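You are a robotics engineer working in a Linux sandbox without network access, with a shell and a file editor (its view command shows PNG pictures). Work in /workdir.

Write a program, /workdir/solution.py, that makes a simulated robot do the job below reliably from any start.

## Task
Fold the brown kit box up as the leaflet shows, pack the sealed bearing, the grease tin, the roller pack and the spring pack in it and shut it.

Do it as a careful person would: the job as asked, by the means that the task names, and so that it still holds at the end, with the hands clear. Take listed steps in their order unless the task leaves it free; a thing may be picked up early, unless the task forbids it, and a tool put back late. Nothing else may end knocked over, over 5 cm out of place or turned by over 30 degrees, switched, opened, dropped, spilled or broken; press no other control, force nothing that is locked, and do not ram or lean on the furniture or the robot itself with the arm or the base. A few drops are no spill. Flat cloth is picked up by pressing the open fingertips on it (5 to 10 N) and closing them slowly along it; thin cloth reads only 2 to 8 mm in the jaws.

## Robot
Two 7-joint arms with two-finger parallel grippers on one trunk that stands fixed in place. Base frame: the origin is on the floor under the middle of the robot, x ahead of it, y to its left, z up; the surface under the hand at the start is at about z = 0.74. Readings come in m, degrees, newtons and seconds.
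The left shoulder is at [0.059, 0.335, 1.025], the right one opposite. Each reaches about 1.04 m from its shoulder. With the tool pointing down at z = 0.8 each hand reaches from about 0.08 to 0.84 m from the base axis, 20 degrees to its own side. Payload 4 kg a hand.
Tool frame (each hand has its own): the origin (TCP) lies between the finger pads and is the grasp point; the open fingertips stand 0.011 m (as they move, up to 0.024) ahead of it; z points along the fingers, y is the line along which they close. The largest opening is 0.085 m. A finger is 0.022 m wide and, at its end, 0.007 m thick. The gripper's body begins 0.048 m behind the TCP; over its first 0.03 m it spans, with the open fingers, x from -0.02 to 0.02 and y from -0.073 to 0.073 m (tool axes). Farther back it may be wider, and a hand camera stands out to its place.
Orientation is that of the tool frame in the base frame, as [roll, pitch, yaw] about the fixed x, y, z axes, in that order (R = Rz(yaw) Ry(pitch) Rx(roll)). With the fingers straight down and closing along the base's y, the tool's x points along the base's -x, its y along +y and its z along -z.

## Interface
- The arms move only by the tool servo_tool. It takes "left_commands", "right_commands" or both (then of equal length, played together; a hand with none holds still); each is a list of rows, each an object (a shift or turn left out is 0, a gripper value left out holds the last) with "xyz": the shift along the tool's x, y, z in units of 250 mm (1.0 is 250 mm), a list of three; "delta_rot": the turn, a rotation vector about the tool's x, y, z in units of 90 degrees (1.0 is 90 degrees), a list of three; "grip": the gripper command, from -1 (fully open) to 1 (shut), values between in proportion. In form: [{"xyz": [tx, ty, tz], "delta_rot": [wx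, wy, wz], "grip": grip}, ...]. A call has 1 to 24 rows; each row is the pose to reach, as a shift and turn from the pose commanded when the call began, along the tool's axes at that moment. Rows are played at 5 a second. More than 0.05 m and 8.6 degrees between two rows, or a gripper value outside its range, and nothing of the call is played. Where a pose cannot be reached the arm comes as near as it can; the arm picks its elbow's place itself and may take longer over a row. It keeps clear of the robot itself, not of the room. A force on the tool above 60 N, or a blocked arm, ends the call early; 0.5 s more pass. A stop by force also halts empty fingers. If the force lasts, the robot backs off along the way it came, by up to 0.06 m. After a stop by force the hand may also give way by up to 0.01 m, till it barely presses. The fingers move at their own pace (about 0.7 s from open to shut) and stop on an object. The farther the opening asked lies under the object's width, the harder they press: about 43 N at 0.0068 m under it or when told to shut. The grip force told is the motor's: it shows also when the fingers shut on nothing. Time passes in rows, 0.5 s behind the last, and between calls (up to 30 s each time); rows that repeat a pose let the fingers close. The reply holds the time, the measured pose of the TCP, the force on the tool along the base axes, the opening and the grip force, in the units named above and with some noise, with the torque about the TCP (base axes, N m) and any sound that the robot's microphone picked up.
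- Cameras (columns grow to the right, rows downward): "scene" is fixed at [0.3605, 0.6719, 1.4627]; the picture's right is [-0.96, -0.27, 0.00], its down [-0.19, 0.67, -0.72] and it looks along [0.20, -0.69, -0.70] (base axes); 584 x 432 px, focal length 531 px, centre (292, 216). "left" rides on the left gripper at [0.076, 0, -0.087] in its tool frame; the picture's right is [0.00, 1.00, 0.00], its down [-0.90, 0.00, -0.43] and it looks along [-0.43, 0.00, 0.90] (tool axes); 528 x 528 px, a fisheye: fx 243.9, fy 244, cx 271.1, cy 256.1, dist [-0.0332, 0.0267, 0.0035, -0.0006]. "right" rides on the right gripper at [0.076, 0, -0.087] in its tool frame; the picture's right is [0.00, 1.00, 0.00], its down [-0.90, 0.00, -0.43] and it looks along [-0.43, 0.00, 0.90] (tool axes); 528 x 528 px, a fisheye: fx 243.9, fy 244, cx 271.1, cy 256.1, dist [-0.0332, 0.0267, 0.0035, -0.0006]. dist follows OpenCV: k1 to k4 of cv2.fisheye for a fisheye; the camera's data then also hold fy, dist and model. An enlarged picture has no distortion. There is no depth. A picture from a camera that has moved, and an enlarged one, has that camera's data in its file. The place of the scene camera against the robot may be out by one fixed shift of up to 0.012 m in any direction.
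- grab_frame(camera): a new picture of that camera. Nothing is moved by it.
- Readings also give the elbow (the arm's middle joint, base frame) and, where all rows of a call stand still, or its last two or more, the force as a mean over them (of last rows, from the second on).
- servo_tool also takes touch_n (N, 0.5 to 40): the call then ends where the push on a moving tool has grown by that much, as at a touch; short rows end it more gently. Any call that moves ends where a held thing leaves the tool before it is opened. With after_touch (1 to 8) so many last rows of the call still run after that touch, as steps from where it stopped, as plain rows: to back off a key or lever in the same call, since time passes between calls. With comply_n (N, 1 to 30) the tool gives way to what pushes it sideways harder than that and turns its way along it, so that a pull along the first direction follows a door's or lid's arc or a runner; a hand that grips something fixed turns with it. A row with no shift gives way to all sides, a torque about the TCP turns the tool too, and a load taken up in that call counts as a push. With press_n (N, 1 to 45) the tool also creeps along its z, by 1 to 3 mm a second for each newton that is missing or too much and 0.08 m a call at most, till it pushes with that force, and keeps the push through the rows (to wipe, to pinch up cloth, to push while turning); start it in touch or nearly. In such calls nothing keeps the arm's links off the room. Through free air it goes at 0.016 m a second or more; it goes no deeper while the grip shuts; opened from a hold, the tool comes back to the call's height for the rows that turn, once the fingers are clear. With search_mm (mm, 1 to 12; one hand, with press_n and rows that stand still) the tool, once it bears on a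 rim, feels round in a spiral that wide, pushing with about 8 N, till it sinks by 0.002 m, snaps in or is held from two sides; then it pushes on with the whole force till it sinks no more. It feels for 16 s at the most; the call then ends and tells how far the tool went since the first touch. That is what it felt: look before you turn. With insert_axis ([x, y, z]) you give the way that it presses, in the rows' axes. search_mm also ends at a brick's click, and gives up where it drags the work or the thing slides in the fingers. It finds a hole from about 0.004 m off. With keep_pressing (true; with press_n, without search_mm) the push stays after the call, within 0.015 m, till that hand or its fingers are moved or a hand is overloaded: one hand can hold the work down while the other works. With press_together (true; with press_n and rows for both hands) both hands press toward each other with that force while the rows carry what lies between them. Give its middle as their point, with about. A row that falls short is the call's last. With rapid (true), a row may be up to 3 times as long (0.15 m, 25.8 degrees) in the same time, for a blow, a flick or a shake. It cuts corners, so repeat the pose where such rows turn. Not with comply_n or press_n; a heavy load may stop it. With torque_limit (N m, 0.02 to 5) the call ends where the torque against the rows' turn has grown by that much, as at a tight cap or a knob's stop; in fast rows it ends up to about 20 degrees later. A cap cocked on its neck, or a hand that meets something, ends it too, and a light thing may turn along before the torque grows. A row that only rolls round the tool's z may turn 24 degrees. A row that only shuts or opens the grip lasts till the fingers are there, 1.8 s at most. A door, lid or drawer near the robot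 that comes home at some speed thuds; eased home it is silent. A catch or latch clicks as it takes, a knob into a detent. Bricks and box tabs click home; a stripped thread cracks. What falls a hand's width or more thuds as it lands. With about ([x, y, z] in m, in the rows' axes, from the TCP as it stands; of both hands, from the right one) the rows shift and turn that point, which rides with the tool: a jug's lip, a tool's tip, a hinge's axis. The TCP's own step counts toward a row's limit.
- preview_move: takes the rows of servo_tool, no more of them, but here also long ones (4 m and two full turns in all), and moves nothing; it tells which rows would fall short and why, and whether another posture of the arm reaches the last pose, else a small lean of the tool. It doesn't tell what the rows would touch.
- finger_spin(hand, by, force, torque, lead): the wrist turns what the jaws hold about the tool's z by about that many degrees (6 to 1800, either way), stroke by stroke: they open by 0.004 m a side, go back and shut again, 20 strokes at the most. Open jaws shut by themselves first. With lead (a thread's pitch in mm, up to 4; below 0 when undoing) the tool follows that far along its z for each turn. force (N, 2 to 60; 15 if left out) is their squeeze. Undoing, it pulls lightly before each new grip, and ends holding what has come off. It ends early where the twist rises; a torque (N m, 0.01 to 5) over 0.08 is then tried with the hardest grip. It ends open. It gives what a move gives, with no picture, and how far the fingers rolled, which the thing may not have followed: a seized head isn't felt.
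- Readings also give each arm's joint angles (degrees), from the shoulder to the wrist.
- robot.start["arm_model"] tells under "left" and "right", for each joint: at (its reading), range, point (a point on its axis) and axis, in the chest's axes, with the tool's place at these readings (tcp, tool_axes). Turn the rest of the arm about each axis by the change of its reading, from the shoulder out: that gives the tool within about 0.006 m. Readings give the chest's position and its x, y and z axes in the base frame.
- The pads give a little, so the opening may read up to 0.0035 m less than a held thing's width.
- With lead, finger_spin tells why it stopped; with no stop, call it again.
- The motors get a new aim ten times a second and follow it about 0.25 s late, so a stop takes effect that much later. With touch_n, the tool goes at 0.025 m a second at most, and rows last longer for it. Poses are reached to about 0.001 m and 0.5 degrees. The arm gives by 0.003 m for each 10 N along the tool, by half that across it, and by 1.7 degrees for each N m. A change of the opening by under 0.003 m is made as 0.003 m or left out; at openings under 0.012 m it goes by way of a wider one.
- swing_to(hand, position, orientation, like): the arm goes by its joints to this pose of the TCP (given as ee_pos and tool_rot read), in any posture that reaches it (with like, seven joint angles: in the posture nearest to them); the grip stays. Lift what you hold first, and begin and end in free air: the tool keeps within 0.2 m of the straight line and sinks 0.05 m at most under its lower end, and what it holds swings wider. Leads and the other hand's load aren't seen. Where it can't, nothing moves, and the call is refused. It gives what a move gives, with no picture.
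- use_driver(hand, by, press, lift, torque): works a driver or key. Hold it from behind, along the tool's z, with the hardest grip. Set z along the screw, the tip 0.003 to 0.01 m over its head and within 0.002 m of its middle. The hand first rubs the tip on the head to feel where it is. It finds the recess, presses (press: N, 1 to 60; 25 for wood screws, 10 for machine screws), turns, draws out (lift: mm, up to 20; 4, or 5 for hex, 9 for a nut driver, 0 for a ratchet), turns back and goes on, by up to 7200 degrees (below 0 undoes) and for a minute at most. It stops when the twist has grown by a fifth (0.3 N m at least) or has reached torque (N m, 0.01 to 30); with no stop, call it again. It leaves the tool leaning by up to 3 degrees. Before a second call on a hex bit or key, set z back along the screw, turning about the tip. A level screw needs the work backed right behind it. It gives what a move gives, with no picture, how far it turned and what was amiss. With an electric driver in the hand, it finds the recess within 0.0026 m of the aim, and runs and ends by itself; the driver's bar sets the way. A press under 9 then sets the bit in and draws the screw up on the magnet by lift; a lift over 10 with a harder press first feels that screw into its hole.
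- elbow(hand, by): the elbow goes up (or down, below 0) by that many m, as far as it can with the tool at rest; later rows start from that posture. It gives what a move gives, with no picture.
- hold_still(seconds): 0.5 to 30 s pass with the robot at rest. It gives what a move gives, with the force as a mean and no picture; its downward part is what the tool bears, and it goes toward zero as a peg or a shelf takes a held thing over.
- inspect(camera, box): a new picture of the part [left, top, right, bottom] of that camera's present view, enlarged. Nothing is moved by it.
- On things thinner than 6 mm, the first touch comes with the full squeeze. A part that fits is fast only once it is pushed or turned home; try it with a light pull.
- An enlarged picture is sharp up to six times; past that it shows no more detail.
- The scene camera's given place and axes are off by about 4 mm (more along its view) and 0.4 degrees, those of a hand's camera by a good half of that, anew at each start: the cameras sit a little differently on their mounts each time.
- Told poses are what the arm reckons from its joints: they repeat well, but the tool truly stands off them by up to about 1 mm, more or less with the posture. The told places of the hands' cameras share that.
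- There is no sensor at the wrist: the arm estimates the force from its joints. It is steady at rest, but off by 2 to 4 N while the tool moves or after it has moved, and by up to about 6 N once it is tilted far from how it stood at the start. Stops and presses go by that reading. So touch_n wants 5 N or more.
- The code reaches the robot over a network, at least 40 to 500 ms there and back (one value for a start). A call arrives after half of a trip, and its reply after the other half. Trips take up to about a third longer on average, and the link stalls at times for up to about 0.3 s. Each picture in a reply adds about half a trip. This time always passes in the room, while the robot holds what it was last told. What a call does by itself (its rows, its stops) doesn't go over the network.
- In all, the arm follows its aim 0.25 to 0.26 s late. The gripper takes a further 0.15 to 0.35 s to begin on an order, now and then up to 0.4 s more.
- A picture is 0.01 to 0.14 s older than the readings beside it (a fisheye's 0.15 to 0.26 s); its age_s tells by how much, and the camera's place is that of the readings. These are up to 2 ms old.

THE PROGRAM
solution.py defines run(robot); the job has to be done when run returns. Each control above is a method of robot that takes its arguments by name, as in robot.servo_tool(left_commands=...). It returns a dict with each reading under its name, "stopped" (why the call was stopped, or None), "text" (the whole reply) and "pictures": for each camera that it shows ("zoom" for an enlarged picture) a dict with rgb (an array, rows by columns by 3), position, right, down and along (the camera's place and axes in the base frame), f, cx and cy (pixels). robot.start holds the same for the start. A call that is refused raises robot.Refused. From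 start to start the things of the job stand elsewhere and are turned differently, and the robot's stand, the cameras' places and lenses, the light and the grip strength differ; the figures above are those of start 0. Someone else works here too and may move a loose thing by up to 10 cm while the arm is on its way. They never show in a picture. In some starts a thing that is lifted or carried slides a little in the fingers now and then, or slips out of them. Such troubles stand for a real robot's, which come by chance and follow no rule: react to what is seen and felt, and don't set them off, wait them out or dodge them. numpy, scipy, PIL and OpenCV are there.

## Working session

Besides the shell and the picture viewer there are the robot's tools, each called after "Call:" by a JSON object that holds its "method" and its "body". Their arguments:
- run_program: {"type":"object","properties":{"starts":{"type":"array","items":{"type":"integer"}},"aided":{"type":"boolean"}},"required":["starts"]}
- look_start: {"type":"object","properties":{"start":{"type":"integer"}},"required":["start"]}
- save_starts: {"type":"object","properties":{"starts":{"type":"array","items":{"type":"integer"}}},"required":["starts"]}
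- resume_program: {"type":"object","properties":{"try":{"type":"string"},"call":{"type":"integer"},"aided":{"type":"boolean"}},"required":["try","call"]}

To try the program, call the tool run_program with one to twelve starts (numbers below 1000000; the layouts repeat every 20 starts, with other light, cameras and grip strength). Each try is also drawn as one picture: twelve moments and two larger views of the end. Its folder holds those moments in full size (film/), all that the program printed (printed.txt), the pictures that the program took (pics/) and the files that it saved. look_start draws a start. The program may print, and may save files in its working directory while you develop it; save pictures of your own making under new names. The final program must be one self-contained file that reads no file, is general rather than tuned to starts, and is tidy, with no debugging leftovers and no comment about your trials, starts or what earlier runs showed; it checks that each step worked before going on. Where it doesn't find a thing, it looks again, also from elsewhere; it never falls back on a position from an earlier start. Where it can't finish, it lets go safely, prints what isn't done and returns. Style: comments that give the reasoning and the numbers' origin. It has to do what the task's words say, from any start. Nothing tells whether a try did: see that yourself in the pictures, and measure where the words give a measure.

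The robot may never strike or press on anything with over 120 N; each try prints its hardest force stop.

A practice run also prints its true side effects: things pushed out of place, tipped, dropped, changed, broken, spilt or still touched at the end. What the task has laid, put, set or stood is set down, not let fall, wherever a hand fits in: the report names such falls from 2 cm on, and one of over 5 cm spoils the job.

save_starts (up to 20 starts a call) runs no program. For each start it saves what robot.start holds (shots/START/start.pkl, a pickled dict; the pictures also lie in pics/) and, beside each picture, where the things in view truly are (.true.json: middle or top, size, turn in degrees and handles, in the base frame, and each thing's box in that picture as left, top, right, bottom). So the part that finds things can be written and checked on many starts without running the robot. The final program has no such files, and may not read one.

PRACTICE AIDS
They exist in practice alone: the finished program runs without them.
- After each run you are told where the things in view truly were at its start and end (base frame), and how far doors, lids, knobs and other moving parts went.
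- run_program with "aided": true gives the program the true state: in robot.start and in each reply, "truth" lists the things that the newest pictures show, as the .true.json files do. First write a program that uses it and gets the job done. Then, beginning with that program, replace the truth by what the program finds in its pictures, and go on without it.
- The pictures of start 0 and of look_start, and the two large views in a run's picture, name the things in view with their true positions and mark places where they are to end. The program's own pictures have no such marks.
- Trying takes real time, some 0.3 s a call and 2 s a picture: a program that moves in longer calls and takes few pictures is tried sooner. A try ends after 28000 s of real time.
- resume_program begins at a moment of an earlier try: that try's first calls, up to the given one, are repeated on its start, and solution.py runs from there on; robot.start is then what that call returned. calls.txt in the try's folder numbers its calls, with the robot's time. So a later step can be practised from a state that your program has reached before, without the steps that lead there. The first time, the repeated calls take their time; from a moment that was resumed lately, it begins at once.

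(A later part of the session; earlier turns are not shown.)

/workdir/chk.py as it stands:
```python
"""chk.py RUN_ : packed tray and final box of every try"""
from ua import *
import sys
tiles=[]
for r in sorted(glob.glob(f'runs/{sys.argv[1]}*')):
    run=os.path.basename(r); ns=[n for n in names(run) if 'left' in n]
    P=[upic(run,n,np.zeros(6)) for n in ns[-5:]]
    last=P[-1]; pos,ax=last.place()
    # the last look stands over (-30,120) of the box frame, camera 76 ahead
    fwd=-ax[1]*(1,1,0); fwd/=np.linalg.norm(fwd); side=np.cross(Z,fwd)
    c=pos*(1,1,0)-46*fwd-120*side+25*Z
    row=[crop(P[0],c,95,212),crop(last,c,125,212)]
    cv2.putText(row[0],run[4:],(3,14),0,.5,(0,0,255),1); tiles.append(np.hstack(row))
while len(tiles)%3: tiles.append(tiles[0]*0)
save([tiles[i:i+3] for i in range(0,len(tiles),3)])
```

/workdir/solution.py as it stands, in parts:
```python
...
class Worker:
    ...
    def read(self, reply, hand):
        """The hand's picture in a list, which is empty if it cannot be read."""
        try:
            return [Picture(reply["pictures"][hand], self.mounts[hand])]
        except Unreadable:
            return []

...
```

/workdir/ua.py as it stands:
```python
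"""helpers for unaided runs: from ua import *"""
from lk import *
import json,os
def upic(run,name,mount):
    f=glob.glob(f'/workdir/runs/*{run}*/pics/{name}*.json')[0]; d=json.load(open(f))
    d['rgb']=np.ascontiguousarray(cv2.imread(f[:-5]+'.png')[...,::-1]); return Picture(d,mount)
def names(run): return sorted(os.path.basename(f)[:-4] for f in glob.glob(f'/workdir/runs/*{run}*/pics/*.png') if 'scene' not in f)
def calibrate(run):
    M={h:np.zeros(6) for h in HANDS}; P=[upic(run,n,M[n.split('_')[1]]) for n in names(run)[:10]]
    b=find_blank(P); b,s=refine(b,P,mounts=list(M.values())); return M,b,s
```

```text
truly, at the end (base frame, m): brown kit box inside top [0.476, 0.149, 0.743], turned -178.0 degrees; brown kit box wall top middle [0.474, 0.235, 0.791], turned to 89.1 degrees (shut 90.0, open 0.0); brown kit box right front ear middle [0.421, 0.233, 0.766], turned to 89.6 degrees (shut 90.0, open 0.0); brown kit box front wall middle [0.474, 0.238, 0.766], turned to 89.4 degrees (shut 90.0, open 0.0); brown kit box lid flap middle [0.474, 0.227, 0.768], turned to 88.0 degrees (shut 90.0, open 0.0); brown kit box inner wall middle [0.474, 0.231, 0.766], turned to 90.1 degrees (shut 90.0, open 0.0); brown kit box lid middle [0.476, 0.145, 0.789], turned to 92.0 degrees (shut 90.0, open 0.0); brown kit box right lid wing middle [0.398, 0.146, 0.77], turned to 87.8 degrees (shut 90.0, open 0.0); brown kit box right side middle [0.394, 0.149, 0.766], turned to 89.3 degrees (shut 90.0, open 0.0); brown kit box back wall middle [0.478, 0.064, 0.766], turned to 88.9 degrees (shut 90.0, open 0.0); brown kit box left lid wing middle [0.554, 0.15, 0.77], turned to 87.8 degrees (shut 90.0, open 0.0); brown kit box left side middle [0.558, 0.153, 0.766], turned to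 89.3 degrees (shut 90.0, open 0.0); brown kit box left back ear middle [0.533, 0.072, 0.766], turned to 94.5 degrees (shut 90.0, open 0.0); yellow plug middle [0.369, -0.402, 0.747], turned -90.0 degrees
truly, parts that move: brown kit box right front ear turns from 90 (shut) to 0 (open) degrees: -0 at the start, -0.4 to 170.4 on the way, 89.6 at the end; brown kit box inner wall turns from 90 (shut) to 0 (open) degrees: 0 at the start, 0 to 110.1 on the way, 90.1 at the end; brown kit box wall top turns from 90 (shut) to 0 (open) degrees: -0 at the start, -0 to 98.3 on the way, 89.1 at the end; brown kit box front wall turns from 90 (shut) to 0 (open) degrees: -0 at the start, -0 to 97.7 on the way, 89.4 at the end; brown kit box left lid wing turns from 90 (shut) to 0 (open) degrees: 0 at the start, -0.4 to 98.3 on the way, 87.8 at the end; brown kit box lid turns from 90 (shut) to 0 (open) degrees: -0 at the start, -1.2 to 92 on the way, 92 at the end; brown kit box lid flap turns from 90 (shut) to 0 (open) degrees: 0 at the start, -0.6 to 104 on the way, 88 at the end; brown kit box right side turns from 90 (shut) to 0 (open) degrees: 0 at the start, 0 to 134.4 on the way, 89.3 at the end
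The box is folded, packed and shut.

start 157: the program ran to its end; ended at 1105 s after 540 calls; force stops 0; side effects: none; picture: runs/093_start157/film.png
truly, at the start (base frame, m): brown kit box middle [0.631, -0.03, 0.741], turned -167.0 degrees; sealed bearing middle [0.85, 0.191, 0.749], turned 72.0 degrees; brown kit box inside top [0.631, -0.032, 0.743], turned -167.0 degrees; grease tin middle [0.558, 0.323, 0.75], turned -114.0 degrees; roller pack middle [0.49, -0.393, 0.751], turned -32.0 degrees; spring pack middle [0.686, -0.403, 0.751], turned -96.0 degrees; brown kit box right lid wing middle [0.586, -0.266, 0.741], turned to 0.0 degrees (shut 90.0, open 0.0); yellow plug middle [0.469, -0.452, 0.747], turned -90.0 degrees; brown kit box right back ear middle [0.552, -0.161, 0.741], turned to 0.0 degrees (shut 90.0, open 0.0); yellow lead middle [0.622, -0.452, 0.743]; brown kit box lid middle [0.679, -0.242, 0.741], turned to 0.0 degrees (shut 90.0, open 0.0); yellow plug middle [0.469, -0.498, 0.747], turned -90.0 degrees; brown kit box lid flap middle [0.702, -0.341, 0.741], turned to 0.0 degrees (shut 90.0, open 0.0); brown kit box inner wall middle [0.594, 0.133, 0.741], turned to 0.0 degrees (shut 90.0, open 0.0); brown kit box wall top middle [0.6, 0.106, 0.741], turned to -0.0 degrees (shut 90.0, open 0.0); yellow lead middle [0.622, -0.498, 0.743]
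truly, at the end (base frame, m): brown kit box inside top [0.545, 0.019, 0.743], turned 179.0 degrees; brown kit box wall top middle [0.547, 0.104, 0.791], turned to 89.9 degrees (shut 90.0, open 0.0); brown kit box right front ear middle [0.494, 0.105, 0.766], turned to 89.6 degrees (shut 90.0, open 0.0); brown kit box lid flap middle [0.547, 0.096, 0.769], turned to 88.6 degrees (shut 90.0, open 0.0); brown kit box front wall middle [0.547, 0.107, 0.766], turned to 89.4 degrees (shut 90.0, open 0.0); brown kit box inner wall middle [0.547, 0.1, 0.766], turned to 89.3 degrees (shut 90.0, open 0.0); brown kit box lid middle [0.545, 0.015, 0.79], turned to 91.4 degrees (shut 90.0, open 0.0); brown kit box right lid wing middle [0.468, 0.019, 0.771], turned to 87.7 degrees (shut 90.0, open 0.0); brown kit box right side middle [0.464, 0.022, 0.766], turned to 89.3 degrees (shut 90.0, open 0.0); brown kit box back wall middle [0.544, -0.067, 0.766], turned to 89.2 degrees (shut 90.0, open 0.0); brown kit box left lid wing middle [0.623, 0.017, 0.771], turned to 87.7 degrees (shut 90.0, open 0.0); brown kit box left side middle [0.627, 0.019, 0.766], turned to 89.3 degrees (shut 90.0, open 0.0); yellow plug middle [0.469, -0.452, 0.747], turned -90.0 degrees; yellow plug middle [0.469, -0.498, 0.747], turned -90.0 degrees; yellow lead middle [0.622, -0.452, 0.743]
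truly, parts that move: brown kit box right lid wing turns from 90 (shut) to 0 (open) degrees: 0 at the start, 0 to 101.7 on the way, 87.7 at the end; brown kit box right back ear turns from 90 (shut) to 0 (open) degrees: 0 at the start, -0.1 to 170.9 on the way, 94.4 at the end; brown kit box lid turns from 90 (shut) to 0 (open) degrees: 0 at the start, -1.7 to 91.4 on the way, 91.4 at the end; brown kit box lid flap turns from 90 (shut) to 0 (open) degrees: 0 at the start, -0.8 to 105.9 on the way, 88.6 at the end; brown kit box inner wall turns from 90 (shut) to 0 (open) degrees: 0 at the start, 0 to 103.3 on the way, 89.3 at the end; brown kit box wall top turns from 90 (shut) to 0 (open) degrees: -0 at the start, -0 to 98.7 on the way, 89.9 at the end; brown kit box right front ear turns from 90 (shut) to 0 (open) degrees: -0 at the start, -0 to 170.5 on the way, 89.6 at the end; brown kit box right side turns from 90 (shut) to 0 (open) degrees: 0 at the start, 0 to 133.5 on the way, 89.3 at the end
The box is folded, packed and shut.

start 145: the program ran to its end; ended at 1107 s after 581 calls; force stops 0; side effects: none; picture: runs/093_start145/film.png
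truly, at the start (base frame, m): brown kit box middle [0.583, 0.026, 0.741], turned -158.0 degrees; sealed bearing middle [0.504, 0.393, 0.749], turned 113.0 degrees; brown kit box inside top [0.584, 0.025, 0.743], turned -158.0 degrees; grease tin middle [0.6, 0.381, 0.75], turned 48.0 degrees; roller pack middle [0.469, -0.178, 0.751], turned 18.0 degrees; spring pack middle [0.465, -0.28, 0.751], turned 31.0 degrees; brown kit box right back ear middle [0.527, -0.116, 0.741], turned to 0.0 degrees (shut 90.0, open 0.0); brown kit box right lid wing middle [0.578, -0.214, 0.741], turned to 0.0 degrees (shut 90.0, open 0.0); brown kit box back wall middle [0.625, -0.077, 0.741], turned to -0.0 degrees (shut 90.0, open 0.0); brown kit box right side middle [0.485, -0.014, 0.741], turned to 0.0 degrees (shut 90.0, open 0.0); brown kit box lid middle [0.665, -0.175, 0.741], turned to 0.0 degrees (shut 90.0, open 0.0); brown kit box inner wall middle [0.52, 0.181, 0.741], turned to 0.0 degrees (shut 90.0, open 0.0); yellow plug middle [0.469, -0.352, 0.747], turned -90.0 degrees; brown kit box wall top middle [0.53, 0.155, 0.741], turned to -0.0 degrees (shut 90.0, open 0.0); brown kit box lid flap middle [0.704, -0.269, 0.741], turned to 0.0 degrees (shut 90.0, open 0.0); yellow lead middle [0.622, -0.352, 0.743]
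truly, at the end (base frame, m): brown kit box inside top [0.551, 0.04, 0.743], turned -180.0 degrees; brown kit box wall top middle [0.551, 0.125, 0.791], turned to 90.2 degrees (shut 90.0, open 0.0); brown kit box right front ear middle [0.499, 0.125, 0.766], turned to 89.6 degrees (shut 90.0, open 0.0); brown kit box lid flap middle [0.551, 0.117, 0.769], turned to 88.0 degrees (shut 90.0, open 0.0); brown kit box front wall middle [0.551, 0.128, 0.766], turned to 89.4 degrees (shut 90.0, open 0.0); brown kit box inner wall middle [0.551, 0.121, 0.766], turned to 88.9 degrees (shut 90.0, open 0.0); brown kit box lid middle [0.551, 0.035, 0.79], turned to 91.9 degrees (shut 90.0, open 0.0); brown kit box right lid wing middle [0.474, 0.038, 0.771], turned to 87.7 degrees (shut 90.0, open 0.0); brown kit box right side middle [0.47, 0.041, 0.766], turned to 89.2 degrees (shut 90.0, open 0.0); brown kit box back wall middle [0.552, -0.046, 0.766], turned to 88.7 degrees (shut 90.0, open 0.0); brown kit box left lid wing middle [0.629, 0.038, 0.771], turned to 87.7 degrees (shut 90.0, open 0.0); brown kit box left side middle [0.633, 0.041, 0.766], turned to 89.2 degrees (shut 90.0, open 0.0); yellow plug middle [0.469, -0.352, 0.747], turned -90.0 degrees; yellow plug middle [0.469, -0.398, 0.747], turned -90.0 degrees; yellow lead middle [0.622, -0.352, 0.743]; yellow plug middle [0.469, -0.444, 0.747], turned -90.0 degrees
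truly, parts that move: brown kit box right back ear turns from 90 (shut) to 0 (open) degrees: 0 at the start, 0 to 172 on the way, 90.3 at the end; brown kit box right lid wing turns from 90 (shut) to 0 (open) degrees: 0 at the start, 0 to 102.1 on the way, 87.7 at the end; brown kit box back wall turns from 90 (shut) to 0 (open) degrees: -0 at the start, -0.1 to 90.7 on the way, 88.7 at the end; brown kit box right side turns from 90 (shut) to 0 (open) degrees: 0 at the start, 0 to 132.9 on the way, 89.2 at the end; brown kit box lid turns from 90 (shut) to 0 (open) degrees: 0 at the start, -1.2 to 91.9 on the way, 91.9 at the end; brown kit box inner wall turns from 90 (shut) to 0 (open) degrees: 0 at the start, 0 to 101.9 on the way, 88.9 at the end; brown kit box wall top turns from 90 (shut) to 0 (open) degrees: -0 at the start, -0 to 98.3 on the way, 90.2 at the end; brown kit box lid flap turns from 90 (shut) to 0 (open) degrees: 0 at the start, -0.5 to 104.3 on the way, 88 at the end
The box is folded, packed and shut.

start 141: the program ran to its end; ended at 1239 s after 570 calls; force stops 0; side effects: none; picture: runs/093_start141/film.png
truly, at the start (base frame, m): brown kit box middle [0.585, -0.049, 0.741], turned 168.0 degrees; sealed bearing middle [0.492, 0.238, 0.749], turned 2.0 degrees; brown kit box inside top [0.585, -0.05, 0.743], turned 168.0 degrees; grease tin middle [0.656, 0.216, 0.75], turned 49.0 degrees; roller pack middle [0.62, -0.423, 0.751], turned -109.0 degrees; spring pack middle [0.711, -0.353, 0.751], turned 76.0 degrees; brown kit box lid flap middle [0.516, -0.36, 0.741], turned to 0.0 degrees (shut 90.0, open 0.0); brown kit box lid middle [0.538, -0.261, 0.741], turned to 0.0 degrees (shut 90.0, open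 0.0); brown kit box left lid wing middle [0.631, -0.285, 0.741], turned to 0.0 degrees (shut 90.0, open 0.0); brown kit box right lid wing middle [0.444, -0.243, 0.741], turned to 0.0 degrees (shut 90.0, open 0.0); yellow plug middle [0.469, -0.502, 0.747], turned -90.0 degrees; yellow lead middle [0.622, -0.502, 0.743]; brown kit box back wall middle [0.561, -0.157, 0.741], turned to -0.0 degrees (shut 90.0, open 0.0); brown kit box right front ear middle [0.506, 0.084, 0.741], turned to -0.0 degrees (shut 90.0, open 0.0); yellow plug middle [0.469, -0.548, 0.747], turned -90.0 degrees; brown kit box left back ear middle [0.665, -0.18, 0.741], turned to 0.0 degrees (shut 90.0, open 0.0)
truly, at the end (base frame, m): brown kit box inside top [0.527, 0.0, 0.743], turned 177.0 degrees; brown kit box wall top middle [0.531, 0.085, 0.79], turned to 90.9 degrees (shut 90.0, open 0.0); brown kit box lid flap middle [0.531, 0.077, 0.769], turned to 86.7 degrees (shut 90.0, open 0.0); brown kit box front wall middle [0.531, 0.089, 0.766], turned to 89.4 degrees (shut 90.0, open 0.0); brown kit box inner wall middle [0.531, 0.082, 0.766], turned to 88.3 degrees (shut 90.0, open 0.0); brown kit box lid middle [0.527, -0.005, 0.79], turned to 93.0 degrees (shut 90.0, open 0.0); brown kit box right lid wing middle [0.449, 0.002, 0.771], turned to 87.7 degrees (shut 90.0, open 0.0); brown kit box right side middle [0.446, 0.006, 0.766], turned to 89.3 degrees (shut 90.0, open 0.0); brown kit box back wall middle [0.523, -0.086, 0.766], turned to 87.4 degrees (shut 90.0, open 0.0); brown kit box left lid wing middle [0.605, -0.006, 0.771], turned to 87.7 degrees (shut 90.0, open 0.0); brown kit box left side middle [0.609, -0.002, 0.766], turned to 89.3 degrees (shut 90.0, open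 0.0); brown kit box left back ear middle [0.578, -0.084, 0.766], turned to 89.4 degrees (shut 90.0, open 0.0); yellow plug middle [0.469, -0.502, 0.747], turned -90.0 degrees; box leaflet middle [0.88, -0.047, 0.873], turned -91.0 degrees
truly, parts that move: brown kit box lid flap turns from 90 (shut) to 0 (open) degrees: 0 at the start, -0.1 to 104.4 on the way, 86.7 at the end; brown kit box lid turns from 90 (shut) to 0 (open) degrees: 0 at the start, -1.6 to 93 on the way, 93 at the end; brown kit box left lid wing turns from 90 (shut) to 0 (open) degrees: 0 at the start, -0.2 to 99.7 on the way, 87.7 at the end; brown kit box right lid wing turns from 90 (shut) to 0 (open) degrees: 0 at the start, 0 to 103.4 on the way, 87.7 at the end; brown kit box back wall turns from 90 (shut) to 0 (open) degrees: -0 at the start, -1.7 to 90.6 on the way, 87.4 at the end; brown kit box right front ear turns from 90 (shut) to 0 (open) degrees: -0 at the start, -0 to 171.3 on the way, 89.6 at the end; brown kit box left back ear turns from 90 (shut) to 0 (open) degrees: 0 at the start, 0 to 169.5 on the way, 89.4 at the end; brown kit box inner wall turns from 90 (shut) to 0 (open) degrees: 0 at the start, 0 to 110.4 on the way, 88.3 at the end
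The box is folded, packed and shut.
```

```bash
cd /workdir; cmp solution.py runs/093_start141/solution.py && cmp solution.py runs/092_start120/solution.py && echo same; grep -nE "open\(|import |truth|pickle|print\(" solution.py; python3 chk.py 093_; python3 - <<'E'
import glob,ast
for r in sorted(glob.glob('runs/09[23]_*')):
    c=[l.split()[-1] for l in open(r+'/calls.txt')]
    g=[i for i in range(1,len(c)-1) if c[i]=='grab_frame' and c[i-1]!='grab_frame' and c[i+1]!='grab_frame']
    # looks before a grip, in the packing phase (the last run of closely spaced ones)
    late=[i for i in g if i>len(c)-190]
    def moves(i):
        k=i+1
        while k<len(c) and c[k]!='grab_frame': k+=1
        return k-i-1
    print(r[9:],'early',[moves(i) for i in g if i not in late][:8],'packing',[moves(i) for i in late][:10])
t=ast.parse(open('solution.py').read())
defs={n.name for n in ast.walk(t) if isinstance(n,(ast.FunctionDef,ast.ClassDef))}|{x.id for n in t.body if isinstance(n,ast.Assign) for y in n.targets for x in ast.walk(y) if isinstance(x,ast.Name)}
used={n.id for n in ast.walk(t) if isinstance(n,ast.Name) and isinstance(n.ctx,ast.Load)}|{n.attr for n in ast.walk(t) if isinstance(n,ast.Attribute)}
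print('unused:',defs-used)
E
```

```text
same
7:from collections import namedtuple
8:from contextlib import suppress
10:import cv2
11:import numpy as np
12:from scipy.optimize import least_squares
13:from scipy.spatial.transform import Rotation
1678:        print("The box is folded, packed and shut.")
1680:        print("Not done:", trouble)
1685:            print("The hands could not be taken clear:", further)
start120 early [8] packing [9, 9, 8, 8]
start121 early [8] packing [9, 9, 8, 8]
start122 early [] packing [9, 9, 8, 8]
start123 early [8] packing [9, 9, 8, 8]
start124 early [8] packing [9, 9, 8, 8]
start125 early [8, 8] packing [9, 9, 8, 8]
start128 early [8] packing [9, 9, 8, 6, 8]
start129 early [8] packing [6, 9, 9, 8, 8]
start135 early [] packing [9, 9, 8, 9]
start137 early [] packing [9, 9, 6, 8, 8]
start143 early [8] packing [9, 6, 9, 8, 8]
start146 early [8] packing [9, 9, 8, 8]
start130 early [7] packing [9, 9, 8, 8]
start131 early [8] packing [9, 9, 8, 8]
start132 early [8] packing [9, 9, 8, 8]
start133 early [10, 8, 8] packing [9, 9, 8, 8]
start134 early [6, 8, 8] packing [9, 9, 8, 8]
start136 early [] packing [9, 9, 8, 8]
start138 early [8] packing [9, 9, 8, 8]
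start139 early [8] packing [8, 9, 8, 8]
start141 early [8] packing [9, 9, 8, 6, 8]
start145 early [8, 8] packing [9, 9, 8, 8]
start147 early [8] packing [9, 9, 8, 6, 8]
start157 early [] packing [9, 9, 8, 9]
unused: set()
```

View /workdir/pics/a.png

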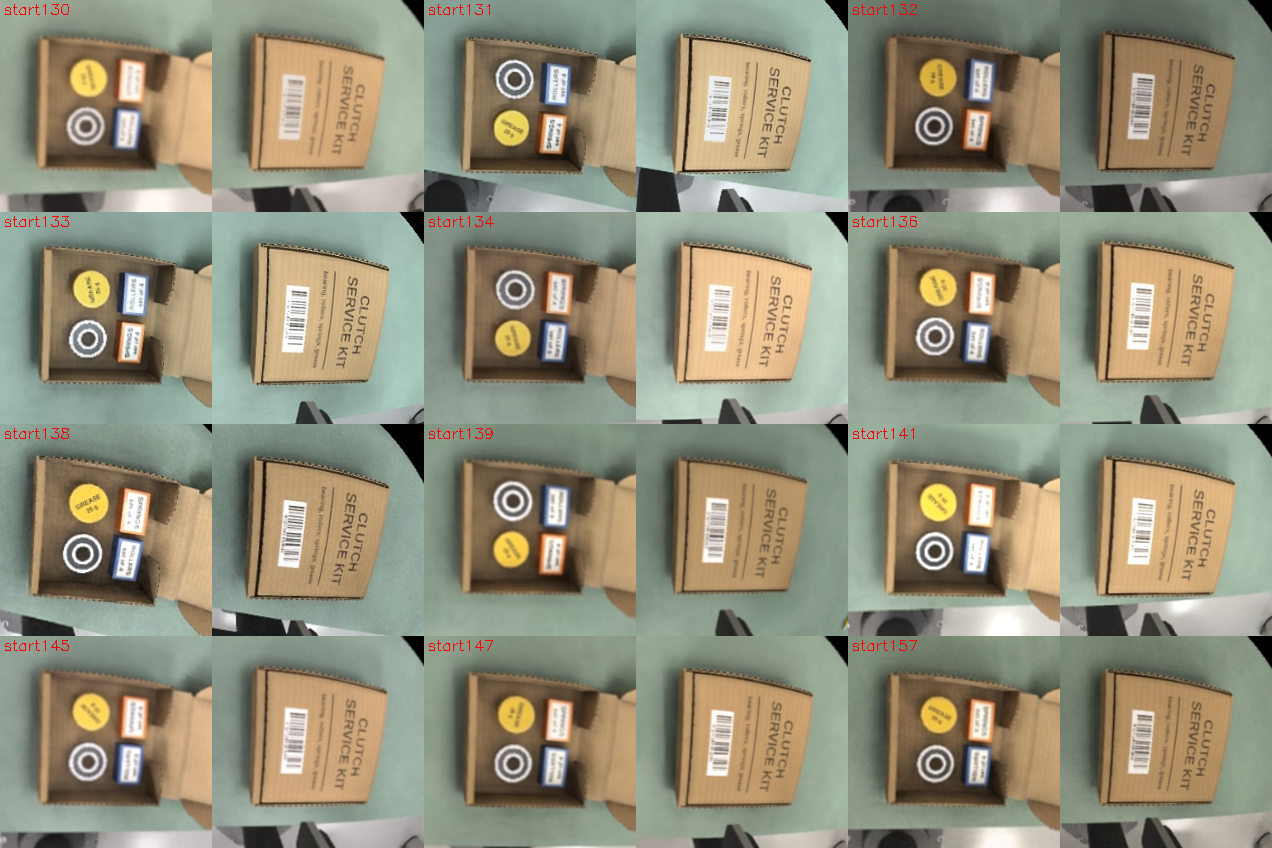

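```bash
cd /workdir && cmp solution.py old/v092_solution.py && echo "identical to the tested build" && python3 -c "import ast,sys; ast.parse(open('solution.py').read()); print('parses')" && wc -l solution.py && grep -n "open(\|truth\|pickle" solution.py | head
```

```text
identical to the tested build
parses
1685 solution.py
```

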